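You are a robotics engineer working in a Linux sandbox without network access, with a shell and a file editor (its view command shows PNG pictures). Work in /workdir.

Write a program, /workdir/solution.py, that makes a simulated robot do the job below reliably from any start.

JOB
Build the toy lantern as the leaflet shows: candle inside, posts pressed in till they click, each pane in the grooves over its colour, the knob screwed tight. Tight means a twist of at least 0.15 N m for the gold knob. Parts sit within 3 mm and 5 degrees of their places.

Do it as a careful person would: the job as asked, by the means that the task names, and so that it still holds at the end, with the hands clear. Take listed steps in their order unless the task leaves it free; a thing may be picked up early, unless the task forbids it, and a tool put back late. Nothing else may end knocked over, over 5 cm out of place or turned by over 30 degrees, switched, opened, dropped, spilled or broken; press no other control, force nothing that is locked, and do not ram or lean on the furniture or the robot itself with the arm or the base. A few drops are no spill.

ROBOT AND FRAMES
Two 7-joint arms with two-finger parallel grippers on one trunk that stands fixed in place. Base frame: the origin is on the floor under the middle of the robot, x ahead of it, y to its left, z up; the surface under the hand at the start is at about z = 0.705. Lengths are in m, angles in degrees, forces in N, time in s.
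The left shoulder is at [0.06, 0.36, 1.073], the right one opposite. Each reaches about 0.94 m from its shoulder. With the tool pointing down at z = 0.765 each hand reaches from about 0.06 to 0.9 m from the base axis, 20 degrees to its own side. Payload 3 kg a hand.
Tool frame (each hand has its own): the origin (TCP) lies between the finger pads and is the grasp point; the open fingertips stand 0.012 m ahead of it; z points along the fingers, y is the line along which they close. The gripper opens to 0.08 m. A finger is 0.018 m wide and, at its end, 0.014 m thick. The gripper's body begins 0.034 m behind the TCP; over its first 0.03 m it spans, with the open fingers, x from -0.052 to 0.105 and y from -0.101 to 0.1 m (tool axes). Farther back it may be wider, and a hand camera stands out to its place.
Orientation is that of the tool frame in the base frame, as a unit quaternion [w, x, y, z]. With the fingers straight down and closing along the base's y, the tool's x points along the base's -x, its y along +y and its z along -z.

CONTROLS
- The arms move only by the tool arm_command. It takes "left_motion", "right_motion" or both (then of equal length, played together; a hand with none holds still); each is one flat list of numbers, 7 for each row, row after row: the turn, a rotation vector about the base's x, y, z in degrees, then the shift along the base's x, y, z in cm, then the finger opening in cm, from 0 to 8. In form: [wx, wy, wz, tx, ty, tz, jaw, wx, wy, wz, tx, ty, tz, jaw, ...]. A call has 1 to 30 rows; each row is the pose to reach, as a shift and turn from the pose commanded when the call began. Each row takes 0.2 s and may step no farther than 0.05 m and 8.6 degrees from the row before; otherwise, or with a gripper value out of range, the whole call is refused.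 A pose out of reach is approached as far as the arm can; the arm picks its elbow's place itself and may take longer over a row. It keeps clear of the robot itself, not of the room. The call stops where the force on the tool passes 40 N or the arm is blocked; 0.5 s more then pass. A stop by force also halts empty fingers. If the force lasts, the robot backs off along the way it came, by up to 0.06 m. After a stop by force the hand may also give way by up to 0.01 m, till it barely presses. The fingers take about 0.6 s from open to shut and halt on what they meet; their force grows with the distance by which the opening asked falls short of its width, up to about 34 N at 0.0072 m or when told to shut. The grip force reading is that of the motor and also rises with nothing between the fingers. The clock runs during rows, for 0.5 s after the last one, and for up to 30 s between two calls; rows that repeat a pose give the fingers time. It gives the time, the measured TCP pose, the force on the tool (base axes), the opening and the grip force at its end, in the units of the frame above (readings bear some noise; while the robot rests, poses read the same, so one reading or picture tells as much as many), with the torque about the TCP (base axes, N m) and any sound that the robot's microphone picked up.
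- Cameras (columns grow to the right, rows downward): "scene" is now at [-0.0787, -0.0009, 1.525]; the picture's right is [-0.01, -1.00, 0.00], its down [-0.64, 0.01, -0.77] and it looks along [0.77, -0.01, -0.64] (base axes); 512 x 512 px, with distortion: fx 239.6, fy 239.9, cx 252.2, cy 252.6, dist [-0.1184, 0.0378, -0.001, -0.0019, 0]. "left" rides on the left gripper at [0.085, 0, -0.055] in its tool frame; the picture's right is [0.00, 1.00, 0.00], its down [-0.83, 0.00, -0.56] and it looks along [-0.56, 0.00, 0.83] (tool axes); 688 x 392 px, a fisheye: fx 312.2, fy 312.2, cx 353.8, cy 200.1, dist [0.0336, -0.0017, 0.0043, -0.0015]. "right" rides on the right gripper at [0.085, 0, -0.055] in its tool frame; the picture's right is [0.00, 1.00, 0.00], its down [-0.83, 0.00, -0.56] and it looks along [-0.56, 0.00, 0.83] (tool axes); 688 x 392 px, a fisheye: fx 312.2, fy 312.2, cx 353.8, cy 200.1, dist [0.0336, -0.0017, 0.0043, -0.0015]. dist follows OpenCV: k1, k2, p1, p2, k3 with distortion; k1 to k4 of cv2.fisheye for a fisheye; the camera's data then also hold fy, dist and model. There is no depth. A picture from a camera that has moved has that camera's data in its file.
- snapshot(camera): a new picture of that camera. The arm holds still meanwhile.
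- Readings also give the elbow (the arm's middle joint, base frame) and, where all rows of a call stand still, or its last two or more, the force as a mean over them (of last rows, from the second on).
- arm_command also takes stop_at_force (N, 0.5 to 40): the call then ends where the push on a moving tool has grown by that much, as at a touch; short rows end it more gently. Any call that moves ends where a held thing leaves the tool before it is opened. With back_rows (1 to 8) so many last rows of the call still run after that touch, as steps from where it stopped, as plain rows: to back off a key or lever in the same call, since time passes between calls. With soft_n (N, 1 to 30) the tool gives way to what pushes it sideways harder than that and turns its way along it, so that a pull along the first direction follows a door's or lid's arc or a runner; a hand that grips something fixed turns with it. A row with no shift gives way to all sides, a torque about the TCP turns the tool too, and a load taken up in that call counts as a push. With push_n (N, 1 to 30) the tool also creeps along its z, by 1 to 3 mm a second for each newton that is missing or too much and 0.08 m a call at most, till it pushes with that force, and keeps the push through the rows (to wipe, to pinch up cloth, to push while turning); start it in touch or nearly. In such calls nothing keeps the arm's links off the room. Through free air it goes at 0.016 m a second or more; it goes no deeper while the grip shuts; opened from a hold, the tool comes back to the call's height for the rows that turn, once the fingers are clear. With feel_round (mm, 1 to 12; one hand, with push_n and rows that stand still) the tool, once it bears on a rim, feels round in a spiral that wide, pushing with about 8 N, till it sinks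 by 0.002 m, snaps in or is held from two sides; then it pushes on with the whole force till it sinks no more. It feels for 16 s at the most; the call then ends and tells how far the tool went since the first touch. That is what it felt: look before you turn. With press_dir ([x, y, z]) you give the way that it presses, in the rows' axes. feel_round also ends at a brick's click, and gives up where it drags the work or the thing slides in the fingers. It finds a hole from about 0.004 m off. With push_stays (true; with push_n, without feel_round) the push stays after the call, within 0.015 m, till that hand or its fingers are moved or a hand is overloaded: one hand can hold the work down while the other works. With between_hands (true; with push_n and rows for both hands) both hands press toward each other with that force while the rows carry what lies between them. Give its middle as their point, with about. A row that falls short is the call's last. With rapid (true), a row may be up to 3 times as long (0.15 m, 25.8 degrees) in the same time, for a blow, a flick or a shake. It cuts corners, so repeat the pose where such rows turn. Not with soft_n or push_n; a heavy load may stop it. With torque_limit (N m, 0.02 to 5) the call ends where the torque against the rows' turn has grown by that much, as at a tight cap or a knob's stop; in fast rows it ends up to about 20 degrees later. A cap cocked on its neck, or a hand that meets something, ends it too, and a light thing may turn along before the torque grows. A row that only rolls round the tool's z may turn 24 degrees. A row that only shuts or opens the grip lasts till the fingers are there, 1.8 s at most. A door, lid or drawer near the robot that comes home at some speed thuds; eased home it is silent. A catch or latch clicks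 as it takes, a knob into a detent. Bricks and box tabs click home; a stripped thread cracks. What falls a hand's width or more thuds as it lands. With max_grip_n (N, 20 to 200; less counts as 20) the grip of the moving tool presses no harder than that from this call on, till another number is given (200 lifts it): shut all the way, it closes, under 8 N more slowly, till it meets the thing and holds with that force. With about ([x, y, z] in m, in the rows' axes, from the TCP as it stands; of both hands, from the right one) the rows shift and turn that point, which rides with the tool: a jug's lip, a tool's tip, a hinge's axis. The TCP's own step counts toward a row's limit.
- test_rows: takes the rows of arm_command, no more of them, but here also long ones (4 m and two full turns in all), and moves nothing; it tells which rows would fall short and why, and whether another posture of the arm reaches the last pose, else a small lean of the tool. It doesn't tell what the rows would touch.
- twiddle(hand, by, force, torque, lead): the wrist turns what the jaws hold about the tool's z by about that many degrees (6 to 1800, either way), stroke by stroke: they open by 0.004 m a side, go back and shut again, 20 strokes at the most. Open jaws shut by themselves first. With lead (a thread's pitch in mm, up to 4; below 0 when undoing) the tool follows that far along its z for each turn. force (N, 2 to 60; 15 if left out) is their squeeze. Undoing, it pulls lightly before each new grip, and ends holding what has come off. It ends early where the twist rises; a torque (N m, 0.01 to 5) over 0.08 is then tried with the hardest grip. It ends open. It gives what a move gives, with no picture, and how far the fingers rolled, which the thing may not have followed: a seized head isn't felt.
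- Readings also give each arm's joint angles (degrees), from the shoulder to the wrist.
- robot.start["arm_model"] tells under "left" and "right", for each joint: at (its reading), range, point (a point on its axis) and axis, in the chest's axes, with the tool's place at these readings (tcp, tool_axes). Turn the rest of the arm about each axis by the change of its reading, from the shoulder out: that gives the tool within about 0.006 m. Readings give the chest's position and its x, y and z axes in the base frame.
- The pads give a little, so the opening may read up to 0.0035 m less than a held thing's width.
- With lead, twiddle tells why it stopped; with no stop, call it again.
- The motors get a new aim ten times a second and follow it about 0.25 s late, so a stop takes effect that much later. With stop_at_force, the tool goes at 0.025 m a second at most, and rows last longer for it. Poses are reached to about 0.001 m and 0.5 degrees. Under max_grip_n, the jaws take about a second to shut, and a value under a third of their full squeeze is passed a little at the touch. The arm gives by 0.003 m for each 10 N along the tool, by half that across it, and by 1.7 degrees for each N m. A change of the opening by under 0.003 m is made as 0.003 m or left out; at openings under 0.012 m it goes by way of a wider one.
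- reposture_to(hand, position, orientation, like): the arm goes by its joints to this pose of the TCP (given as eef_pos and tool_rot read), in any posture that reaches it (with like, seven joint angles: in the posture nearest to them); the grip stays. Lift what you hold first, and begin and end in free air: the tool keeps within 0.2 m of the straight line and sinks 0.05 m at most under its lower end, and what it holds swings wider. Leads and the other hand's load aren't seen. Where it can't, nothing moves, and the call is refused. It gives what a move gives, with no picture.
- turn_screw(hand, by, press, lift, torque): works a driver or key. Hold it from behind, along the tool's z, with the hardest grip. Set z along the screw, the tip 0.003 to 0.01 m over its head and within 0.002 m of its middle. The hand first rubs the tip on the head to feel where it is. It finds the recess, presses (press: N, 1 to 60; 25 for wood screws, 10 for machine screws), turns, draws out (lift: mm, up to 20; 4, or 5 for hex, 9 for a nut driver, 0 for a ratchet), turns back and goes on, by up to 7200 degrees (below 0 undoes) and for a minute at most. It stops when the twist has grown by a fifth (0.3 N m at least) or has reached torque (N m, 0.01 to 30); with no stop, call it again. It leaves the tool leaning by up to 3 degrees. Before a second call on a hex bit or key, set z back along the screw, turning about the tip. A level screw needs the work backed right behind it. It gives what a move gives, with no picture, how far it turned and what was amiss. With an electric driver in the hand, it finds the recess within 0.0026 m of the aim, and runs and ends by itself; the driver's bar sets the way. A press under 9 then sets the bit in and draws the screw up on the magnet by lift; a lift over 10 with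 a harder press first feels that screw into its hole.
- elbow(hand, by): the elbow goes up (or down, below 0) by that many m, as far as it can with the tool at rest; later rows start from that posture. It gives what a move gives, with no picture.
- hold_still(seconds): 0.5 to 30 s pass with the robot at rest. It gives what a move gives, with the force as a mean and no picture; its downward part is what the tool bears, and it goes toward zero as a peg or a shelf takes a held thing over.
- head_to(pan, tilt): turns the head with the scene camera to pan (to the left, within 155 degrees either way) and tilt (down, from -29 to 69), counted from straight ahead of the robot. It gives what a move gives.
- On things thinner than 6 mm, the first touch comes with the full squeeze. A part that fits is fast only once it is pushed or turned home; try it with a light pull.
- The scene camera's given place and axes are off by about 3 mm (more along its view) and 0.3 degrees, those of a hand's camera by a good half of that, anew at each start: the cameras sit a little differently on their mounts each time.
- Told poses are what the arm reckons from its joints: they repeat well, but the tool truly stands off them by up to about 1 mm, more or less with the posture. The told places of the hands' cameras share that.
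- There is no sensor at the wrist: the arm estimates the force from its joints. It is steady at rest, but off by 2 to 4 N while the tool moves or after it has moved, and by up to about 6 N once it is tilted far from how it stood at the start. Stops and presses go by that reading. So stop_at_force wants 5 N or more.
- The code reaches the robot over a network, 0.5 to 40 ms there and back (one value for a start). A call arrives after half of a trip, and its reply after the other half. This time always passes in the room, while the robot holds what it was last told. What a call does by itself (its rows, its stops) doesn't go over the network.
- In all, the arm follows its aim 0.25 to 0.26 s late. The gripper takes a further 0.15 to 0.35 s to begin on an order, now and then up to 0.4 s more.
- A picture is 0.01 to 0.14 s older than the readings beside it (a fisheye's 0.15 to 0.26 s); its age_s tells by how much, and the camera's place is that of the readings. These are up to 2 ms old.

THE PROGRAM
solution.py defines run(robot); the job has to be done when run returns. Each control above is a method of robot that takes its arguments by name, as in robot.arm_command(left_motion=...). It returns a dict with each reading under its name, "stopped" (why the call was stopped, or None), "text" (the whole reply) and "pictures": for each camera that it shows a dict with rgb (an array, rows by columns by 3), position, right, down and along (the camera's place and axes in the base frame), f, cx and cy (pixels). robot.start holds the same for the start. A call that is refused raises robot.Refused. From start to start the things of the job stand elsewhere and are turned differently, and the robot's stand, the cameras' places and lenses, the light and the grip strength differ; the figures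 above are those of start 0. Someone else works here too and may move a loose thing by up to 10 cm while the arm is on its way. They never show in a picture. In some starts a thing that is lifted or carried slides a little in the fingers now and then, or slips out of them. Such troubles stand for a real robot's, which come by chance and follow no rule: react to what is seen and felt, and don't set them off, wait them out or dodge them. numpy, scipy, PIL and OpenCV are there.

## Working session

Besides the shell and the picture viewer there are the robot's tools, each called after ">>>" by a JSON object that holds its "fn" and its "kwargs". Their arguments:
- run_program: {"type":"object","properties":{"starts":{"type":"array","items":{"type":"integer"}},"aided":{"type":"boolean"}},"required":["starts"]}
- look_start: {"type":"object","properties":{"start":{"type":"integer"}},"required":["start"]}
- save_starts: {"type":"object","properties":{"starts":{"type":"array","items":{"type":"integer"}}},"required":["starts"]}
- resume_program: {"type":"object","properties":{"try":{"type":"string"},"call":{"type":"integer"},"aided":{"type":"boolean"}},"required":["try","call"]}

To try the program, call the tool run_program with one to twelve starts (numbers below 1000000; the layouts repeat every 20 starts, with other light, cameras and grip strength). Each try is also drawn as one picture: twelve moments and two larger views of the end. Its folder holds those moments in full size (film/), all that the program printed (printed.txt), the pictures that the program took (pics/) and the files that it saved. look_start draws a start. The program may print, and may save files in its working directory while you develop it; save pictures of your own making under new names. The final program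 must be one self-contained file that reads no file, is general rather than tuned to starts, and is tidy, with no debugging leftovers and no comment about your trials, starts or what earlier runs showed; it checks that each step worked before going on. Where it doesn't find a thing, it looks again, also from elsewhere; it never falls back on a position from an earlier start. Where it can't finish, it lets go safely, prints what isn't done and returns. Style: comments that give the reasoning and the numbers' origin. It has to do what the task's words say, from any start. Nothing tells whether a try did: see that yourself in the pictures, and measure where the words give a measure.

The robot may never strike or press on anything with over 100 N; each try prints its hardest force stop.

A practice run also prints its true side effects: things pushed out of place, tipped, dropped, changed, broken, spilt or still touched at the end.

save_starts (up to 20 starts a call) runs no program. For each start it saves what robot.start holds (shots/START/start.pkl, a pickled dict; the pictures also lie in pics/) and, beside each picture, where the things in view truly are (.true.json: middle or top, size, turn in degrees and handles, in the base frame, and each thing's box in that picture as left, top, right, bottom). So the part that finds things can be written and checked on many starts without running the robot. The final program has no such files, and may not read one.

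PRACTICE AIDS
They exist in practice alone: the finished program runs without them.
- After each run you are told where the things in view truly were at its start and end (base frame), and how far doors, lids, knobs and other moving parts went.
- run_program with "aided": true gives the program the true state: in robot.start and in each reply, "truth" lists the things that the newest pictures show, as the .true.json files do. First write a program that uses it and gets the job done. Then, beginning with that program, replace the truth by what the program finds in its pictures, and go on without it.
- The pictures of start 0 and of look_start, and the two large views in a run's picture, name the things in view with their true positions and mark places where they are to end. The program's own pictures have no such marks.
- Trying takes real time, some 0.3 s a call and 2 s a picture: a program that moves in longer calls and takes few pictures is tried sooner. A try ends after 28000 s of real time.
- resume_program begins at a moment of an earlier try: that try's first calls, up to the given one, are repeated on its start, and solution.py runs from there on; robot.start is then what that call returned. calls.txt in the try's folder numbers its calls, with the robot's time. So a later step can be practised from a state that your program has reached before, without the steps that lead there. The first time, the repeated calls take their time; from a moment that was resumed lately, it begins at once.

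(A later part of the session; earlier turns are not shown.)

```bash
cd /workdir && grep -v '^    c' runs/018_start40/log.txt | grep -v '^> \(fetch\|aim\|enter\|press_home\|let_go\|pick\)' | sed -e 's/   fit //; s/\[[-0-9. ]*\] d /d/' | sed -n '12,200p' | awk '/^> build_in/{printf "\n%s: ",$3 $4; next}{gsub(/see_/,""); gsub(/^ +/,""); printf "%s | ",$0}' | cut -c1-760; echo; tail -22 runs/018_start40/log.txt | cut -c1-200; tail -8 runs/018_start43/log.txt | cut -c1-250
```

```text
refine candle [15] d[-0.3 -0.1 -3.7 0.0 0.0 0.0] 1.00 | refine candle [15, 16] d[-0.0 -0.3 0.4 0.0 0.0 0.0] 0.97 | < pick True  | grip [17] d[0.2 -0.1 0.2 -0.0 0.0 -0.0] 0.74 | grip [17] d[-0.0 -0.0 0.4 -0.1 0.1 -0.0] 0.74 | lantern [17] d[0.4 0.0 -0.2 -0.0 -0.0 0.0] 0.99 | grip [18] d[-0.2 0.1 0.1 -0.0 0.0 -0.0] 1.00 | grip [18] d[-0.9 0.1 0.8 0.1 1.3 0.0] 0.98 | lantern [18] d[-0.1 0.0 0.3 0.0 0.0 -0.0] 0.99 | < enter True  | < press_home True  | lantern [19] d[-0.2 -0.1 0.3 0.0 0.0 0.0] 0.82 | let_go [19] d[-0.2 -0.2 4.6 -0.2 0.1 0.0] 0.94 | < let_go False  | 
post: refine post [20] d[-0.7 0.5 -0.2 0.0 0.0 -2.4] 0.85 | < pick True  | grip [21] d[0.3 -0.1 0.2 -0.1 -0.0 0.0] 0.93 | grip [21] d[0.4 -0.1 0.6 -0.1 -0.2 0.0] 0.95 | lantern [21] d[0.5 -0.0 0.0 -0.0 0.0 -0.1] 0.96 | grip [22] d[0.2 -0.1 0.1 -0.1 0.0 0.0] 0.94 | grip [22] d[0.0 -0.1 0.4 -0.1 0.3 -0.0] 0.94 | lantern [22] d[-0.4 -0.2 0.5 -0.0 0.0 0.2] 0.89 | < enter True  | < press_home True  | lantern [23] d[-0.1 0.4 0.5 -0.0 0.0 -0.3] 0.63 | let_go [23] d[-0.0 0.1 -0.2 0.1 -0.1 -0.0] 0.99 | < let_go True  | 
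post: refine post [24] d[-1.1 0.8 -0.2 0.0 0.0 4.9] 0.81 | < pick True  | grip [25] d[0.3 0.0 0.2 -0.0 -0.0 -0.0] 0.93 | grip [25] d[0.4 0.0 0.4 -0.0 -0.3 0.0] 0.94 | lantern [25] d[0.1 0.2 0.2 0.0 -0.0 -0.0] 0.93 | grip [26] d[0.1 -0.0 0.1 -0.0 -0.0 0.0] 0.94 | grip [26] d[-0.0 -0.0 0.4 -0.0 -0.1 0.0] 0.95 | lantern [26] d[-0.1 0.1 0.3 -0.0 -0.1 0.0] 0.87 | < enter True  | < press_home True  | lantern [27] d[-0.3 0.3 0.2 0.0 -0.0 -0.3] 0.70 | let_go [27] d[0.2 0.1 0.3 0.2 -0.1 0.0] 0.99 | < let_go True  | 
post: refine post [28] d[-0.9 1.7 -0.1 0.0 0.0 3.0] 0.78 | < pick True  | grip [29] d[0.5 -0.0 0.2 -0.1 0.1 0.0] 0.93 | grip [29] d[1.0 -0.1 0.2 -0.1 -0.3 0.0] 0.95 | lantern [29] d[-0.1 0.1 -0.1 -0.0 -0.0 0.1] 0.96 | grip [30] d[0.2 -0.0 0.2 -0.1 -0.0 0.0] 0.95 | grip [30] d[0.3 -0.0 0.5 -0.1 -0.3 0.0] 0.95 | lantern [30] d[-0.3 -0.3 0.4 -0.1 -0.1 0.1] 0.90 | < enter True  | < press_home True  | lantern [31] d[-0.2 0.7 0.4 -0.1 -0.1 -0.5] 0.89 | let_go [31] d[0.0 -0.1 0.0 0.1 -0.0 0.0] 0.98 | < let_go True  | 
post: refine post [32] d[-1.0 1.6 -0.3 0.0 0.0 4.8] 0.95 | < pick True  | grip [33] d[-0.1 0.2 -0.0 0.1 -0.0 -0.1] 0.96 | grip [33] d[-0.3 0.2 0.2 0.1 -0.0 -0.0] 0.96 | lantern [33] d[0.2 -0.1 -0.2 -0.0 -0.1 -0.1] 0.93 | grip [34] d[-0.1 0.0 0.0 0.0 -0.1 -0.0] 0.96 | grip [34] d[-0.3 0.0 0.6 0.0 -0.1 -0.0] 0.95 | lantern [34] d[0.0 0.3 0.4 0.0 -0.0 0.0] 0.86 | < enter True  | < press_home True  | lantern [35] d[-0.1 -0.1 0.4 -0.0 -0.1 -0.1] 0.86 | let_go [35] d[0.0 0.1 0.0 0.1 -0.0 -0.0] 0.97 | < let_go True  | 
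redpane: refine red pane [36] d[1.5 1.8 -0.1 0.8 0.0 0.3] 0.94 | refine red pane [36, 37] d[0.2 0.1 -0.1 0.0 0.0 0.1] 0.93 | < pick True  | grip [38] d[-0.2 0.3 0.1 0.3 -0.1 -0.6] 0.71 | grip [38] d[-8.1 0.9 1.7 0.5 5.3 0.0] 0.67 | lantern [38] d[-0.9 -0.4 0.3 -0.0 0.0 -0.2] 0.88 | grip [39] d[-0.2 0.1 0.1 0.1 -0.1 -0.1] 0.64 | grip [39] d[-3.5 0.2 3.0 0.1 1.6 0.0] 0.71 | lantern [39] d[-0.1 -0.2 0.5 -0.0 0.0 0.0] 0.88 | < enter True  | < press_home True  | lantern [40] d[-0.3 -0.2 0.9 0.0 0.1 0.3] 0.86 | let_go [40] d[0.0 -0.1 2.4 0.1 -0.0 0.2] 0.78 | < let_go False  | 
redpane: refine red pane [41] d[1.4 0.1 -0.3 -0.4 0.0 -0.2] 0.89 | refine red pane [41, 42] d[0.4 0.0 0.1 0.0 -0.0 -0.0] 0.90 | < pick True  | grip [43] d[-0.1 0.3 0.1 0.2 -0.0 -0.5] 0.74 | grip [43] d[-9.7 0.7 0.7 0.4 7.1 0.0] 0.66 | lantern [43] d[0.4 0.3 -0.0 0.1 0.0 -0.0] 0.85 | grip [44] d[-0.1 0.0 0.1 0.1 -0.1 -0.2] 0.65 | grip [44] d[-4.4 0.2 1.8 0.2 2.6 0.0] 0.67 | lantern [44] d[0.2 -0.2 -0.3 0.1 0.0 0.0] 0.85 | < enter True  | < press_home True  | lantern [45] d[-0.1 0.0 0.8 0.1 0.0 0.1] 0.76 | let_go [45] d[-0.0 -0.0 2.7 0.0 -0.0 0.1] 0.78 | < let_go False  | 
yellowpane: refine yellow pane [46] d[1.9 0.3 -0.2 0.4 -0.0 -0.3] 1.00 | refine yellow pane [46, 47] d[0.1 0.1 0.1 0.1 -0.0 -0.1] 0.96 | < pick True  | grip [48] d[0.0 0.1 0.1 0.1 0.0 -0.2] 0.62 | grip [48] d[-2.6 0.4 2.5 0.2 2.9 0.0] 0.59 | lantern [48] d[-0.4 0.2 -0.2 0.1 0.1 -0.0] 0.78 | grip [49] d[-0.0 0.0 0.1 0.1 -0.0 -0.1] 0.60 | grip [49] d[-5.4 0.2 1.8 0.1 3.7 0.0] 0.59 | lantern [49] d[0.1 -0.0 -0.1 0.1 0.0 0.0] 0.84 | < enter True  | < press_home True  | lantern [50] d[0.3 -0.3 0.6 0.1 0.1 -0.2] 0.81 | let_go [50] d[0.0 0.2 2.9 -0.2 0.0 -0.0] 0.77 | < let_go False  | 
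yellowpane: refine yellow pane [51] d[1.3 -0.1 -0.2 0.7 -0.0 -0.4] 0.95 | refine yellow pane [51, 52] d[0.1 0.3 -0.1 0.1 -0.0 -0.1] 0.91 | < pick True  | grip [53] d[-0.2 0.2 0.1 0.1 -0.1 -0.4] 0.55 | grip [53] d[-2.7 0.7 3.5 0.4 0.7 0.0] 0.50 | lantern [53] d[0.1 -0.4 -0.6 0.0 -0.0 0.1] 0.67 | grip [54] d[-0.2 0.1 0.1 0.1 -0.1 -0.1] 0.50 | grip [54] d[-4.1 0.3 3.2 0.2 1.4 0.0] 0.57 | lantern [54] d[0.0 0.3 -0.5 0.0 -0.0 -0.1] 0.68 | < enter True  | < press_home True  | lantern [55] d[0.1 -0.2 0.4 -0.0 0.0 -0.1] 0.78 | let_go [55] d[0.0 0.0 2.6 -0.0 0.0 0.1] 0.65 | < let_go False  | 
squareroof: refine square roof [56] d[2.3 0.1 -0.5 0.0 0.0 -0.5] 0.94 | refine square roof [56, 57] d[-0.1 -0.0 0.1 0.0 0.0 -0.1] 0.93 | < pick True  | grip [58] d[-0.2 0.1 0.2 -0.1 0.0 0.0] 0.81 | grip [58] d[0.0 0.1 0.3 -0.2 0.2 -0.1] 0.83 | lantern [58] d[-1.1 1.1 0.2 0.0 0.0 0.1] 0.77 | grip [59] d[-0.0 -0.1 0.1 -0.1 0.1 0.0] 0.82 | grip [59] d[-0.1 -0.1 0.2 -0.1 0.2 0.0] 0.83 | < enter True  | < press_home True  | lantern [60] d[0.9 -0.7 -0.3 0.0 0.0 0.1] 0.08 | let_go [60] d[0.3 -0.8 0.7 -0.0 -0.1 -0.1] 0.88 | < let_go True  | 
bead: refine bead [61] d[-0.8 -0.7 -4.9 0.0 0.0 0.0] 1.00 | refine bead [61, 62] d[-0.0 1.0 4.9 0.0 0.0 0.0] 0.86 | < pick True  | grip [63] d[0.2 0.0 0.4 0.0 0.0 0.0] 0.77 | grip [63] d[0.3 0.1 0.3 0.0 -0.2 -0.0] 0.77 | lantern [63] d[1.0 -0.2 -0.3 -0.0 -0.0 -0.1] 0.90 | grip [64] d[0.0 0.0 0.0 -0.0 -0.0 0.0] 0.77 | grip [64] d[0.1 0.0 0.0 -0.0 0.0 -0.0] 0.77 | lantern [64] d[0.2 0.1 0.1 -0.0 -0.0 0.0] 0.90 | < enter True  | < press_home True  | lantern [65] d[-0.1 0.7 0.2 -0.0 -0.0 0.1] 0.74 | let_go [65] d[0.3 -0.0 -0.0 0.1 -0.0 0.0] 0.85 | < let_go True  | 
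roundroof: refine round roof [66] d[3.0 0.3 -4.8 0.0 0.0 0.0] 1.00 | refine round roof [66, 67] d[-1.0 -0.7 4.4 0.0 0.0 0.0] 1.00 | < pick True  | grip [68] d[0.4 0.0 1.0 0.0 0.0 0.0] 0.99 | grip [68] d[0.4 0.0 1.1 0.0 -0.2 -0.0] 0.99 | lantern [68] d[-0.9 -0.6 -0.1 0.0 0.0 0.1] 0.87 | grip [69] d[0.0 0.0 0.0 -0.0 -0.0 0.0] 0.97 | grip [69] d[0.0 0.0 0.0 0.0 -0.4 -0.0] 0.97 | lantern [69] d[-0.3 0.0 -0.3 0.0 0.0 0.0] 0.90 | < enter True  | < press_home True  | lantern [70] d[0.3 -0.7 0.4 -0.1 -0.0 -0.1] 0.43 | let_go [70] d[-0.3 -0.3 1.0 -0.0 0.1 -0.0] 0.62 | < let_go True  | 
knob: refine knob [71] d[1.2 -0.8 -5.1 0.0 0.0 0.0] 0.93 | refine knob [71, 72] d[-0.8 0.7 5.1 0.0 0.0 0.0] 0.77 | < pick True  | grip [73] d[0.3 0.0 0.3 0.0 0.0 0.0] 1.00 | grip [73] d[-0.2 -0.0 0.6 0.0 1.3 0.0] 0.96 | lantern [73] d[0.8 0.5 0.0 0.0 -0.1 0.1] 0.88 | grip [74] d[-0.1 0.0 0.0 0.0 0.0 0.0] 1.00 | grip [74] d[-0.4 0.1 0.3 0.0 0.6 0.0] 1.00 | lantern [74] d[-0.1 0.1 0.1 0.0 -0.1 -0.0] 0.90 | < enter True  | > screw left | > tighten left | < tighten False  | > tighten left | 

    c295 t434 l [661.4 52.5 933.4 0.3 -0.1 69.6] F 2.9 0.2 0.1 Tz 0.05 w 45.1   
    c296 t436 l [660.8 52.3 933.6 0.3 -0.2 69.6] F 2.2 0.1 0.5 Tz -0.02 w 27.2   
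    c297 t438 l [661.1 51.5 933.1 -0.2 -0.3 -90.8] F -0.4 -0.9 5.8 Tz -0.29 w 27.2   T[2, 0, 1] tilt 0
    c298 t439 l [661.0 51.6 933.2 -0.3 -0.2 -102.9] F -0.2 0.7 -2.1 Tz -0.08 w 27.2 row 2 (left hand): the torque grew by the amount asked  T[1, 0, 1] tilt 0
> tighten left
    c299 t441 l [661.4 51.4 932.0 -0.2 -0.5 -105.5] F -5.2 4.9 13.7 Tz 0.01 w 27.2   T[0, -1, 0] tilt 0
    c300 t442 l [661.8 51.4 932.0 -0.2 -0.3 -107.7] F -4.7 4.1 12.7 Tz -0.07 w 27.2   T[1, 0, 0] tilt 0
    c301 t443 l [661.9 51.3 931.8 -0.2 -0.4 -110.4] F -4.5 3.0 12.1 Tz -0.02 w 27.2   T[1, 0, 0] tilt 0
    c302 t445 l [661.9 51.1 931.7 -0.2 -0.4 -112.7] F -4.9 3.1 13.7 Tz 0.17 w 27.2   T[1, 0, 0] tilt 0
    c303 t446 l [661.7 51.3 931.6 -0.2 -0.3 -109.0] F -2.7 0.5 5.8 Tz -0.02 w 27.2   T[1, 0, 0] tilt 0
< tighten True 
< screw True 
< press_home True 
> let_go left 
    c304 t448 l [661.6 51.3 931.7 -0.1 -0.4 -109.0] F -0.2 0.9 -1.2 Tz -0.02 w 32.1   
    c305 t449 l [661.6 51.3 931.7 -0.1 -0.4 -109.0] F -0.1 0.8 -1.1 Tz -0.02 w 45.1   
   fit see_lantern [75] [661.8 51.7 728.6 -0.0 -0.1 -81.2] d [1.6 0.2 -0.4 0.1 -0.0 0.0] 0.83
   fit let_go [75] [661.7 51.9 922.3 -0.0 -0.0 -81.2] d [-0.0 0.2 7.6 -0.0 0.0 0.0] 0.92
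< let_go False 
    c307 t450 l [661.3 52.2 957.0 -0.1 -0.4 -109.0] F 2.4 0.6 0.2 Tz -0.19 w 45.1   
    c308 t454 l [459.6 419.0 1020.2 -0.4 14.7 0.2] F 0.7 -1.4 -1.9 Tz -0.14 w 45.1   
    c309 t455 r [460.4 -419.9 1020.4 0.2 14.9 0.1] F 0.6 -0.9 -0.2 Tz -0.1 w 40.7   
> pick left knob
    c280 t420 r [460.6 -418.7 1019.2 0.1 14.8 0.3] F -2.0 -0.5 -0.6 Tz 0.13 w 40.7   
    c281 t423 l [286.5 225.3 956.2 0.1 -0.1 -0.2] F -1.9 0.1 -1.0 Tz 0.18 w 44.8   
   refine knob [79] [287.5 225.8 705.0 0.0 0.0 0.0] d [1.2 0.5 -0.3 0.0 0.0 0.0] 1.00
    c283 t424 l [286.6 225.7 936.3 0.1 -0.0 -0.2] F -1.8 0.7 -1.1 Tz 0.15 w 44.8  ["left hand out of reach, approached as far as the arm can: row 1 (row 1: the arm would meet the robot's body; short by 0.014 m and 0.0 degrees)"] 
   refine knob [79, 80] [288.2 226.0 705.0 0.0 0.0 0.0] d [0.7 0.2 0.0 0.0 0.0 0.0] 0.98
    c285 t425 l [286.3 225.7 936.3 0.1 -0.1 -0.2] F -1.6 -0.5 -1.3 Tz 0.17 w 44.8  ["left hand out of reach, approached as far as the arm can: row 1 (row 1: the arm would meet the robot's body; short by 0.038 m and 0.0 degrees)"] 
    c286 t426 l [286.3 225.6 936.4 0.1 -0.0 -0.2] F -1.7 -0.2 -1.2 Tz 0.18 w 44.8  ["left hand out of reach, approached as far as the arm can: row 1 (row 1: the arm would meet the robot's body; short by 0.004 m and 0.0 degrees)"] 
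```

```bash
cd /workdir && wc -l src/* dev/* && cat src/a_geom.py
```

```text
  350 src/a_geom.py
   81 src/b_parts.py
  185 src/c_hand.py
  138 src/d_scene.py
  309 src/e_job.py
    4 dev/build.sh
   44 dev/cam.py
  101 dev/e1.py
   11 dev/e2.py
   26 dev/e3.py
    7 dev/e4.py
    7 dev/e5.py
   70 dev/hooks.py
   33 dev/lib0.py
   15 dev/mont.py
    1 dev/none.py
   14 dev/t1.py
   27 dev/t2.py
   26 dev/t3.py
   15 dev/t4.py
   35 dev/t5.py
   12 dev/t6.py
   23 dev/t7.py
   23 dev/t8.py
   43 dev/vis.py
 1600 total
import cv2
import numpy as np
from scipy.spatial import ConvexHull
from scipy.spatial.transform import Rotation

MM = 0.001
UP = np.array([0.0, 0.0, 1.0])
DOWN = np.diag([-1.0, 1.0, -1.0])  # the tool's axes with the fingers down, closing along y
CAMERA_IN_TOOL = np.array([0.085, 0.0, -0.055])


# ---------------------------------------------------------------- poses (4 x 4 matrices)

def turn(x=0.0, y=0.0, z=0.0):
    """Rotation matrix of a rotation vector given in degrees."""
    return cv2.Rodrigues(np.radians([x, y, z]).astype(float))[0]


def turn_of(rotation):
    """Rotation vector, in degrees, of a rotation matrix."""
    return Rotation.from_matrix(rotation).as_rotvec(degrees=True)


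def pose(position=(0, 0, 0), rotation=np.eye(3)):
    matrix = np.eye(4)
    matrix[:3, :3] = rotation
    matrix[:3, 3] = position
    return matrix


def nudge(six):
    """Pose of three shifts (m) and three turns (degrees)."""
    return pose(six[:3], turn(*six[3:]))


def inverse(matrix):
    return pose(-matrix[:3, :3].T @ matrix[:3, 3], matrix[:3, :3].T)


def carry(matrix, points):
    return np.asarray(points, float) @ matrix[:3, :3].T + matrix[:3, 3]


def shifted(matrix, shift):
    """The pose moved along the base's axes."""
    return pose(matrix[:3, 3] + shift, matrix[:3, :3])


def yaw_of(matrix):
    return np.degrees(np.arctan2(matrix[1, 0], matrix[0, 0]))


def tilt_of(matrix):
    return np.degrees(np.arccos(np.clip(matrix[2, 2], -1, 1)))


def wrap(angle, period=360.0):
    return (angle + period / 2) % period - period / 2


def unit(vector):
    vector = np.asarray(vector, float)
    return vector / (np.linalg.norm(vector, axis=-1, keepdims=True) + 1e-12)


# ---------------------------------------------------------------- shapes

class Piece:
    """A convex piece of one colour, from its corner points in mm."""

    def __init__(self, colour, points):
        self.colour = colour
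        self.points = np.asarray(points, float) * MM
        self.faces = np.unique(ConvexHull(self.points).equations.round(9), axis=0)

    def distance(self, points):
        """How far points lie outside the piece (below 0: inside); too short off its corners."""
        return (points @ self.faces[:, :3].T + self.faces[:, 3]).max(axis=-1)

    def blocks(self, eye, points, margin, beyond):
        """Which sight lines from eye to points pass through the piece, grown by margin.

        With beyond, a hit behind the point counts too."""
        normals = self.faces[:, :3]
        slack = margin - self.faces[:, 3] - normals @ eye
        rate = (points - eye) @ normals.T
        reach = slack / np.where(np.abs(rate) < 1e-12, 1e-12, rate)
        enter = np.where(rate < 0, reach, 0).max(axis=1)
        leave = np.where(rate >= 0, reach, np.inf).min(axis=1)
        return (enter < leave) & (beyond | (enter < 1))


def box(colour, xs, ys, zs):
    return Piece(colour, [(x, y, z) for x in xs for y in ys for z in zs])


def lathe(colour, *rings):
    """A round piece through the given (radius, height) rings."""
    angles = np.linspace(0, 2 * np.pi, 32, endpoint=False)
    return Piece(colour, [(r * np.cos(a), r * np.sin(a), z) for r, z in rings for a in angles])


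def fingers(opening):
    """Both fingers and the gripper's body in the tool frame, as things that hide the view."""
    pieces = [box("hand", (-52, 45), (-101, 101), (-64, -34))]
    for side in (-1, 1):
        y = opening / MM / 2
        pieces.append(box("hand", (-10, 10), (side * (y - 1), side * (y + 15)), (-12, 12.5)))
        pieces.append(Piece("hand", [(x, side * (y + dy), z) for x in (-12, 12) for dy, z in
                                     ((5, -8), (16, -2), (22, -36), (48, -36), (42, -20))]))
    return pieces


# ---------------------------------------------------------------- pictures

def ramp(value, low, high):
    return np.clip((value - low) / (high - low), 0, 1)


class View:
    """One picture of a hand's camera, with the lens and the camera's told place."""

    def __init__(self, picture, opening, mount):
        axes = np.array([picture["right"], picture["down"], picture["along"]], float).T
        self.told = pose(picture["position"], Rotation.from_matrix(axes).as_matrix())
        self.focal = np.array([picture["f"], picture["fy"]], float)
        self.centre = np.array([picture["cx"], picture["cy"]], float)
        self.lens = np.array(picture["dist"], float)
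        self.set_mount(mount)
        self.tool = self.told @ inverse(TOLD_MOUNT)
        self.hand = [(piece, self.tool) for piece in fingers(opening)]
        # The gripper's grey body fills the two lower corners of every picture: dividing by it
        # takes out exposure and colour cast.
        rgb = picture["rgb"].astype(np.float32) + 2
        grey = np.median(np.concatenate([rgb[-14:-2, 30:70], rgb[-14:-2, -58:-28]], 1), (0, 1))
        self.rgb = cv2.GaussianBlur(rgb / grey.astype(np.float32), (0, 0), 0.6)
        self.masks = {}

    def set_mount(self, mount):
        self.camera = self.told @ nudge(mount)
        self.eye = self.camera[:3, 3]

    def mask(self, colour):
        """How much (0 to 1) each pixel is of this colour.

        In log ratios to the gripper's grey, the wood of table and trays lies at red/green 0.15,
        green/blue 0.35; the limits run halfway between it and each paint."""
        if colour not in self.masks:
            logs = np.log(cv2.GaussianBlur(self.rgb, (0, 0), 0.7))
            rg, gb = logs[..., 0] - logs[..., 1], logs[..., 1] - logs[..., 2]
            light = logs.max(axis=2)
            lit = ramp(light, -1.7, -1.3)
            if colour == "red":
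                mask = ramp(rg - 0.6 * gb, 0.12, 0.32) * lit
            elif colour == "yellow":
                mask = ramp(gb, 0.58, 0.78) * ramp(rg, -0.15, 0) * ramp(rg, 0.75, 0.55) * lit
            elif colour == "green":
                mask = ramp(rg, -0.2, -0.45) * ramp(gb, 0.15, 0.35) * lit
            elif colour == "white":
                mask = ramp(gb + rg, 0.40, 0.27) * ramp(gb, -0.3, -0.15) * ramp(light, -1, -0.7)
            elif colour == "black":
                mask = ramp(light, -0.75, -1.15) * ramp(np.hypot(rg, gb), 1.0, 0.75)
            elif colour == "wood":
                mask = ramp(np.hypot(rg - 0.16, gb - 0.35), 0.35, 0.2) * ramp(light, -1.1, -0.7)
            else:  # a pane: red and yellow, the one printed on the other
                mask = np.maximum(self.mask("red"), ramp(gb + rg, 0.85, 1.05) * ramp(rg, -0.15, 0) * lit)
            self.masks[colour] = mask.astype(np.float32)
        return self.masks[colour]

    def project(self, points, camera=None):
        """Pixels of base-frame points (cv2.fisheye's model)."""
        camera = self.camera if camera is None else camera
        local = (np.asarray(points, float) - camera[:3, 3]) @ camera[:3, :3]
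        radius = np.hypot(local[..., 0], local[..., 1]) + 1e-12
        angle = np.minimum(np.arctan2(radius, local[..., 2]), 1.5)
        bent = angle * np.polyval([*self.lens[::-1], 1], angle ** 2)
        return local[..., :2] * (bent / radius)[..., None] * self.focal + self.centre

    def within(self, pixels, border=4):
        """Which pixels lie in the picture and inside the lens's dark rim (1.08 f from the middle)."""
        height, width = self.rgb.shape[:2]
        inside = (pixels > border).all(-1) & (pixels < np.array([width, height]) - 1 - border).all(-1)
        return inside & (np.linalg.norm((pixels - self.centre) / self.focal, axis=-1) < 1.08)

    def hidden(self, points, others, colour=None):
        """Which points are hidden by the hand or other pieces, or lie before their own colour."""
        result = np.zeros(len(points), bool)
        for piece, place in [*self.hand, *others]:
            back = inverse(place)
            same = piece.colour == colour
            result |= piece.blocks(carry(back, self.eye), carry(back, points), 0.5 * MM, same)
        return result


def sample(image, pixels):
    pixels = pixels.astype(np.float32)
    return cv2.remap(image, pixels[..., 0], pixels[..., 1], cv2.INTER_LINEAR,
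                     borderMode=cv2.BORDER_REPLICATE)


# The hand cameras look 34.17 degrees (0.5617 : 0.8273) off the tool's z, toward the fingers.
TOLD_MOUNT = pose(CAMERA_IN_TOOL, turn(y=-34.17) @ turn(z=90))


# ---------------------------------------------------------------- fitting shapes to pictures

def outline(view, piece, place, spacing=3.0):
    """Points on the piece's outline (own frame), their pixels and outward directions."""
    world = carry(place, piece.points)
    sight = unit(world - view.eye)
    ahead = unit(sight.mean(axis=0))
    across = unit(np.cross(ahead, view.camera[:3, 1]))
    flat = sight @ np.array([across, np.cross(ahead, across)]).T / np.maximum(sight @ ahead, 0.05)[:, None]
    ring = cv2.convexHull((flat * 1000).astype(np.float32), returnPoints=False)[:, 0]
    ring = np.append(ring, ring[0])
    along = np.append(0, np.cumsum(np.linalg.norm(np.diff(sight[ring], axis=0), axis=1)))
    stops = np.linspace(0, along[-1], int(np.clip(along[-1] * view.focal[0] / spacing, 12, 150)), endpoint=False)
    edge = np.searchsorted(along, stops, side="right") - 1
    share = ((stops - along[edge]) / np.diff(along)[edge])[:, None]
    start, end = piece.points[ring[edge]], piece.points[ring[edge + 1]]
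    points = start + share * (end - start)
    pixels = view.project(carry(place, points))
    tangent = unit(view.project(carry(place, points + 0.01 * (end - start))) - pixels)
    normal = tangent[:, ::-1] * [1, -1]
    inward = view.project(carry(place, points + 0.01 * (piece.points.mean(axis=0) - points))) - pixels
    normal *= -np.sign((normal * inward).sum(axis=1))[:, None]
    return points, pixels, normal


def match_edges(view, shape, place, reach, others):
    """For each visible outline point, the nearby pixel where its colour really ends."""
    found = []
    steps = np.arange(-reach - 3.5, reach + 3.6, 0.5)
    for piece in shape:
        if piece.colour is None:
            continue
        points, pixels, normal = outline(view, piece, place)
        rest = [(other, place) for other in shape if other is not piece]
        keep = view.within(pixels) & ~view.hidden(carry(place, points), [*rest, *others], piece.colour)
        if not keep.any():
            continue
        points, pixels, normal = points[keep], pixels[keep], normal[keep]
        line = pixels[:, None] + steps[:, None] * normal[:, None]
        side = (normal[:, ::-1] * [1, -1])[:, None]
        colours = sum(sample(view.rgb, line + k * side) for k in (-1, 0, 1)) / 3
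        inside = sample(view.mask(piece.colour), line)
        slope = np.linalg.norm(colours[:, 2:] - colours[:, :-2], axis=2)[:, 5:-5]
        own = np.maximum(inside[:, 1:-13], inside[:, 4:-10])
        beyond = np.minimum(inside[:, 10:-4], inside[:, 13:-1])
        peak = (slope[:, 1:-1] >= slope[:, :-2]) & (slope[:, 1:-1] > slope[:, 2:])
        change = np.maximum(own - beyond, 0)
        merit = peak * change * slope[:, 1:-1] * np.exp(-0.7 * (steps[7:-7] / reach) ** 2)
        rows, best = np.arange(len(points)), merit.argmax(axis=1)
        before, top, after = (slope[rows, best + k] for k in range(3))
        fine = np.clip(0.5 * (before - after) / np.minimum(before - 2 * top + after, -1e-9), -1, 1)
        offset = steps[7:-7][best] + 0.5 * fine
        good = (merit[rows, best] > 0) & (change[rows, best] > 0.3)
        found.append(np.column_stack([points, pixels + offset[:, None] * normal, normal, good]))
    return np.concatenate(found) if found else np.zeros((0, 8))


def misses(view, edges, place, camera=None):
    """Distances in pixels, across the outline, from the model's points to the edges found."""
    return ((view.project(carry(place, edges[:, :3]), camera) - edges[:, 3:5]) * edges[:, 5:7]).sum(axis=1)


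def robust_solve(residuals, x, spread, scale):
    """Gauss-Newton with Cauchy weights; spread is each unknown's expected size (0 fixes it).

    Neighbouring edge points err together, so each counts as if it were 1 px uncertain."""
    free = np.flatnonzero(spread)
    x = x.copy()
    for _ in range(4):
        now = residuals(x)
        slopes = np.column_stack([(residuals(x + 1e-3 * spread * (np.arange(len(x)) == k)) - now) * 1e3
                                  for k in free])
        weighted = slopes.T / (1 + (now / scale) ** 2)
        x[free] -= spread[free] * np.linalg.solve(weighted @ slopes + np.eye(len(free)),
                                                  weighted @ now + x[free] / spread[free])
    return x


def fit(shape, guess, views, spread, reaches=(12, 6, 3, 2), others=()):
    """Refine a pose on the pictures' edges. Returns it with the share of the outline that fits.

    spread: how far the guess may be off along (mm) and about (degrees) the part's own axes."""
    spread = np.array(spread, float) * [MM, MM, MM, 1, 1, 1]
    x = np.zeros(6)
    for reach in reaches:
        every = [match_edges(view, shape, guess @ nudge(x), reach, others) for view in views]
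        edges = [each[each[:, 7] > 0] for each in every]
        if sum(map(len, edges)) < 8:
            return guess, 0.0

        def residuals(six):
            place = guess @ nudge(six)
            return np.concatenate([misses(view, each, place) for view, each in zip(views, edges)])

        x = robust_solve(residuals, x, spread, reach / 4)
    return guess @ nudge(x), (np.abs(residuals(x)) < 1.2).sum() / sum(map(len, every))


# ---------------------------------------------------------------- searching

GRID = 4 * MM  # three to four pixels in the pictures taken from survey height


def sighted(view):
    """The pixels that show the room, not the gripper or the lens's rim."""
    height, width = view.rgb.shape[:2]
    free = view.within(np.dstack(np.meshgrid(np.arange(width), np.arange(height))), 1).astype(np.float32)
    for piece, place in view.hand:
        cv2.fillPoly(free, [outline(view, piece, place)[1].round().astype(np.int32)], 0)
    return free


def candidates(shape, views, area, height, rotations, count):
    """The places in the area (x and y ranges) that look most like the shape, best first.

    Each view's colours are cast onto level slices through the shape; a place scores by how much
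    more of the right colour lies inside the shape than in a band round it."""
    xs, ys = (np.arange(low, high, GRID) for low, high in area)
    cells = np.dstack(np.meshgrid(xs, ys, [0.0], indexing="ij")).reshape(len(xs), len(ys), 3)
    steps = np.arange(-24, 25) * GRID  # wide enough for the square roof's corners
    stencil = np.dstack(np.meshgrid(steps, steps, [0.0], indexing="ij")).reshape(49, 49, 3)
    free = [sighted(view) for view in views]
    scores = np.zeros((len(rotations), len(xs), len(ys)), np.float32)
    colours = {piece.colour for piece in shape} - {None}
    for colour in colours:
        pieces = [piece for piece in shape if piece.colour == colour]
        tall = np.concatenate([piece.points for piece in pieces]) @ rotations[0][2]
        levels = np.linspace(tall.min(), tall.max(), int(np.clip(np.ptp(tall) / (6 * MM), 1, 5)) + 2)[1:-1]
        slices = []
        for level in levels:
            total, seen = 0, 0
            for view, clear in zip(views, free):
                pixels = view.project(cells + (height + level) * UP)
                weight = sample(clear, pixels)
                total, seen = total + weight * sample(view.mask(colour), pixels), seen + weight
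            slices.append(total / np.maximum(seen, 1))
        for score, rotation in zip(scores, rotations):
            gap = np.array([np.min([piece.distance((stencil + level * UP) @ rotation) for piece in pieces], axis=0)
                            for level in levels])
            inside, band = gap < 1.5 * MM, (gap > 4 * MM) & (gap < 12 * MM)
            for picture, kernel in zip(slices, inside / inside.sum() - band / band.sum()):
                score += cv2.filter2D(picture, -1, kernel / len(colours), borderType=cv2.BORDER_CONSTANT)
    best, which = scores.max(axis=0), scores.argmax(axis=0)
    peaks = np.argwhere((best == cv2.dilate(best, np.ones((11, 11)))) & (best > 0.08))
    peaks = sorted(map(tuple, peaks), key=lambda peak: -best[peak])[:count]
    return [(pose(cells[peak] + height * UP, rotations[which[peak]]), best[peak]) for peak in peaks]
```

```bash
cd /workdir && cat src/b_parts.py src/c_hand.py
```

```text
# ---------------------------------------------------------------- the parts
# Sizes in mm, measured in calibrated close-up pictures. Each part's origin is the middle of the
# face that it stands on (the base's: of its top face), with z up.

TABLE_Z = 0.705
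TRAY_Z = TABLE_Z + 5 * MM
BASE_Z = TABLE_Z + 24 * MM
RACK_Z = TABLE_Z + 21 * MM
CORNERS = [(-1, -1), (1, -1), (1, 1), (-1, 1)]


class Kind:
    """A kind of part and how it is handled. Lengths are given in mm.

    period: the turn about z after which it looks the same (0: round); floors: heights that it may
    stand at; grasp: the TCP's height over its origin; width: between the shut fingers;
    entry: its height over its seat at which it meets its hole, groove or rod."""

    def __init__(self, name, shape, period=0, floors=(TABLE_Z, TRAY_Z), grasp=0, width=0, entry=0):
        self.name, self.shape, self.period, self.floors = name, shape, period, floors
        self.grasp, self.width, self.entry = grasp * MM, width * MM, entry * MM
        heights = np.concatenate([piece.points[:, 2] for piece in shape])
        self.bottom, self.top = heights.min(), heights.max()
        self.opening = self.width + 18 * MM


BASE = Kind("base", [piece for s in (-1, 1) for piece in (box("red", (-30, 30), (s * 31, s * 53), (0, 0.01)),
                                                          box("yellow", (s * 31, s * 53), (-30, 30), (0, 0.01)))]
            + [box(None, (-60, 60), (-60, 60), (-24, -3))], period=180, floors=(BASE_Z,))
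CANDLE = Kind("candle", [lathe("white", (18, 0), (18, 28.5), (16.7, 29.7)),
                         lathe("yellow", (2.5, 30), (4.6, 35), (0.5, 48))], grasp=24, width=35.5, entry=6)
POST = Kind("post", [box("black", (-8.8, 8.8), (-8.8, 8.8), (0.2, 99.8)), lathe(None, (3.5, 100), (3.5, 108)),
                     box(None, (-4.5, 4.5), (-4.5, 4.5), (-12, 0))],
            period=90, floors=(RACK_Z,), grasp=88, width=18, entry=12)
RED_PANE, YELLOW_PANE = (Kind(colour + " pane", [box("pane", (-36.5, 36.5), (-2, 2), (0, 98))], period=180,
                              floors=(TRAY_Z,), grasp=88, width=4, entry=100) for colour in ("red", "yellow"))
ROOF = Kind("square roof", [Piece("red", [(a * r, b * r, z) for a, b in CORNERS for r, z in ((62, 0), (62, 10), (15, 30))]),
                            lathe("red", (15, 30), (15, 42)), lathe(None, (4, 42), (4, 97))],
            period=90, grasp=70, width=8, entry=8)
BEAD = Kind("bead", [lathe("green", (12, 0), (14, 2), (14, 14), (12, 16))], grasp=16, width=27, entry=55)
ROUND_ROOF = Kind("round roof", [lathe("red", (38, 3), (12, 18)), lathe("red", (12, 18), (12, 28))],
                  grasp=32, width=23, entry=39)
KNOB = Kind("knob", [lathe("yellow", (13.8, 0), (13.8, 14), (11, 19), (7.5, 21.5), (3, 23))],
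            grasp=14, width=27.5, entry=11)
PANES = (RED_PANE, YELLOW_PANE)


def seat(x, y, z, yaw=0):
    return pose(np.array([x, y, z]) * MM, turn(z=yaw))


# The leaflet's steps in its order, each with the part's place on the base. The base's red fields
# lie at its y = 42 and -42 mm, the yellow ones at its x.
STEPS = [(CANDLE, seat(0, 0, 0)),
         *[(POST, seat(42 * a, 42 * b, 0)) for a, b in CORNERS],
         (RED_PANE, seat(0, 42, 0)), (RED_PANE, seat(0, -42, 0)),
         (YELLOW_PANE, seat(42, 0, 0, 90)), (YELLOW_PANE, seat(-42, 0, 0, 90)),
         (ROOF, seat(0, 0, 100)), (BEAD, seat(0, 0, 142)), (ROUND_ROOF, seat(0, 0, 158)), (KNOB, seat(0, 0, 186))]


def tray(middle):
    """The rim of a tray (300 x 270 mm, 17 mm high) round this middle."""
    x, y = middle
    return [box(None, (x + s * 130, x + s * 135), (y - 150, y + 150), (0, 17)) for s in (-1, 1)] + \
           [box(None, (x - 135, x + 135), (y + s * 145, y + s * 150), (0, 17)) for s in (-1, 1)]


# Each tray with its rack, from the middle of the row of parts that stands in it.
POST_TRAY = tray((-60, 0)) + [box(None, (-20, 20), (-118, 118), (0, 21))]
PANE_TRAY = tray((0, -80)) + [box(None, (x - 8, x + 8), (-32, 32), (0, 23)) for x in (-90, -30, 30, 90)]


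def moved(shape, place):
    """The shape's pieces, set at this pose."""
    return [Piece(piece.colour, carry(place, piece.points) / MM) for piece in shape]


def placed(shape, place):
    return [(piece, place) for piece in shape]


# ---------------------------------------------------------------- moving

class Slipped(Exception):
    """The part that was being carried is no longer in the fingers."""


class Hand:
    """One arm with its gripper and camera. Poses are the tool's, in the base frame."""

    def __init__(self, robot, name):
        self.robot, self.name = robot, name
        self.side = 1 if name == "left" else -1
        self.middle = -75 * self.side  # the yaw in the middle of the last joint's range
        self.mount = np.zeros(6)  # how the camera truly sits against its told place
        self.jaw = 0.08
        self.holds = None  # the kind of part in the fingers
        self.grip = None  # its pose in the tool frame
        self.take_in(robot.start)

    def take_in(self, reply):
        w, x, y, z = reply[self.name + "_tool_rot"]
        self.now = pose(reply[self.name + "_eef_pos"], Rotation.from_quat([x, y, z, w]).as_matrix())
        self.force = np.array(reply[self.name + "_ft_force"])
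        self.twist = reply[self.name + "_torque"][2]
        self.width = reply[self.name + "_grip_width"]
        self.reply = reply
        if self.holds and self.width < self.holds.width / 3:
            self.holds = None
            raise Slipped
        return reply

    def yaw(self, tool):
        """The tool's turn about the vertical (0: camera toward the robot), without a jump
        within the last joint's range."""
        closing = tool[:3, 1]
        return self.middle + wrap(np.degrees(np.arctan2(-closing[0], closing[1])) - self.middle)

    def play(self, poses, **options):
        """One arm_command through these poses, a row each."""
        rows = []
        for each in poses:
            rows += [*turn_of(each[:3, :3] @ self.now[:3, :3].T),
                     *(100 * (each[:3, 3] - self.now[:3, 3])), 100 * self.jaw]
        motion = {self.name + "_motion": [round(float(value), 4) for value in rows]}
        return self.take_in(self.robot.arm_command(**motion, **options))

    def go(self, *targets, step=0.04, rest=0, **options):
        """Straight lines through the targets, then so many rows at rest."""
        poses, last = [], self.now
        for target in targets:
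            swing = self.yaw(target) - self.yaw(last)
            lean = turn_of((turn(z=swing) @ last[:3, :3]).T @ target[:3, :3])
            shift = target[:3, 3] - last[:3, 3]
            count = int(np.ceil(max(np.linalg.norm(shift) / step, (abs(swing) + np.linalg.norm(lean)) / 8, 1)))
            poses += [pose(last[:3, 3] + s * shift, turn(z=s * swing) @ last[:3, :3] @ turn(*(s * lean)))
                      for s in np.arange(1, count + 1) / count]
            last = target
        poses += [last] * rest
        # A call takes 30 rows, and its turns must stay well under 180 degrees.
        for chunk in np.array_split(np.array(poses), (len(poses) + 19) // 20):
            reply = self.play(chunk, **options)
            if reply["stopped"]:
                break
        return reply

    def trim(self, target):
        """Go to the target, and once more if need be: the joints settle up to 0.5 mm off."""
        for _ in range(2):
            self.go(target, rest=2)
            if np.linalg.norm((self.now - target)[:2, 3]) < 0.4 * MM:
                break

    def roll(self, degrees, step=23, **options):
        """Turn about the vertical on the spot. Returns how far the tool really turned."""
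        start, left = self.yaw(self.now), degrees
        while abs(left) > 0.5:
            part = np.clip(left, -25 * step, 25 * step).clip(-160, 160)
            shares = np.arange(1, np.ceil(abs(part) / step) + 1) / np.ceil(abs(part) / step)
            left -= part
            if self.play([pose(self.now[:3, 3], turn(z=s * part) @ self.now[:3, :3]) for s in shares],
                         **options)["stopped"]:
                break
        return self.yaw(self.now) - start

    def set_jaw(self, opening, **options):
        self.jaw = opening
        return self.play([self.now], **options)

    def look(self):
        picture = self.robot.snapshot(camera=self.name)["pictures"][self.name]
        view = View(picture, self.width, self.mount)
        self.now = view.tool  # told ten times finer than in the readings
        return view


def tool_at(position, yaw, lean=0):
    """The tool pointing down, or leaning about its closing line (above 0: away from its camera)."""
    return pose(position, turn(z=yaw) @ turn(y=lean) @ DOWN)


def at_height(tool, z):
    return shifted(tool, (z - tool[2, 3]) * UP)


def calibrate(hand, views, base):
    """Find how the hand's camera really sits, from views of the base with the tool turned.

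    The cameras sit about 2 mm and 0.2 degrees off; the base lies level on the table."""
    edges = []
    for view in views:
        place, _ = fit(BASE.shape, base, [view], (10, 10, 5, 1, 1, 5))
        found = match_edges(view, BASE.shape, place, 2, ())
        edges.append(found[found[:, 7] > 0])
    base = pose([*base[:2, 3], BASE_Z], turn(z=yaw_of(base)))

    def residuals(x):
        return np.concatenate([misses(view, each, base @ nudge(x[:6]), view.told @ nudge(x[6:]))
                               for view, each in zip(views, edges)])

    x = np.zeros(12)
    spread = np.array([10 * MM, 10 * MM, 0.7 * MM, 0.1, 0.1, 5, 2 * MM, 2 * MM, 2 * MM, 0.2, 0.2, 0.2])
    for scale in (5, 1, 0.5):
        x = robust_solve(residuals, x, spread, scale)
    hand.mount = x[6:]
    return base @ nudge(x[:6]), np.mean(np.abs(residuals(x)) < 1)


# ---------------------------------------------------------------- keeping clear

def hand_points(opening):
    """Points over the surface of fingers, gripper, camera and wrist (tool frame)."""
    boxes = [((-32, 32), (-102, 102), (-70, -34)), ((-54, -20), (-19, 19), (-85, -44)),
             ((30, 113), (-16, 16), (-85, -48)), ((-50, 50), (-50, 50), (-130, -110)),
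             ((-88, 88), (-88, 88), (-190, -180))]
    for side in (-1, 1):
        y = opening / MM / 2
        boxes += [((-10, 10), (side * y, side * (y + 14)), (-10, 12)),
                  ((-12, 12), (side * y, side * (y + 27)), (-34, -10))]
    return MM * np.concatenate([np.stack(np.meshgrid(*[np.linspace(a, b, int(abs(b - a) / 7) + 2) for a, b in each]),
                                         axis=-1).reshape(-1, 3) for each in boxes])


class Relief:
    """How high things stand round a point of the table, in 2 mm cells."""

    def __init__(self, things, middle):
        self.corner = middle[:2] - 0.3
        self.heights = np.full((300, 300), TABLE_Z, np.float32)
        for piece, place in things:
            points = carry(place, piece.points)
            layer = np.zeros_like(self.heights)
            cv2.fillConvexPoly(layer, cv2.convexHull(self.cells(points)), points[:, 2].max())
            np.maximum(self.heights, layer, out=self.heights)
        self.grown = {}

    def cells(self, points):
        return ((points[:, :2] - self.corner) / (2 * MM)).round().astype(np.int32)

    def room(self, points):
        """How many mm (up to 16) the points may be off sideways and still clear everything."""
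        columns, rows = self.cells(points).clip(0, 299).T
        for margin in (16, 10, 6, 2):
            if margin not in self.grown:
                disc = cv2.getStructuringElement(cv2.MORPH_ELLIPSE, (margin + 1, margin + 1))
                self.grown[margin] = cv2.dilate(self.heights, disc)
            if (points[:, 2] > self.grown[margin][rows, columns] + 1.5 * MM).all():
                return margin
        return 0


def best_tool(hand, tools, opening, things, liked=None):
    """The index of the pose that the hand can best sink to from above: with room round it, upright
    if possible, and near the yaw liked (else with the camera toward the robot)."""
    relief, points = Relief(things, tools[0][:3, 3]), hand_points(opening)
    penalty = {16: 0, 10: 60, 6: 160, 2: 400, 0: 5000}
    liked = hand.middle / 3 if liked is None else liked

    def cost(tool):
        yaw, lean = hand.yaw(tool), 180 - tilt_of(tool)
        strain = abs(yaw - liked) + 1000 * (abs(yaw - hand.middle) > 150)
        return penalty[relief.room(carry(tool, points))] + strain + 10 * lean

    return int(np.argmin([cost(tool) for tool in tools]))
```

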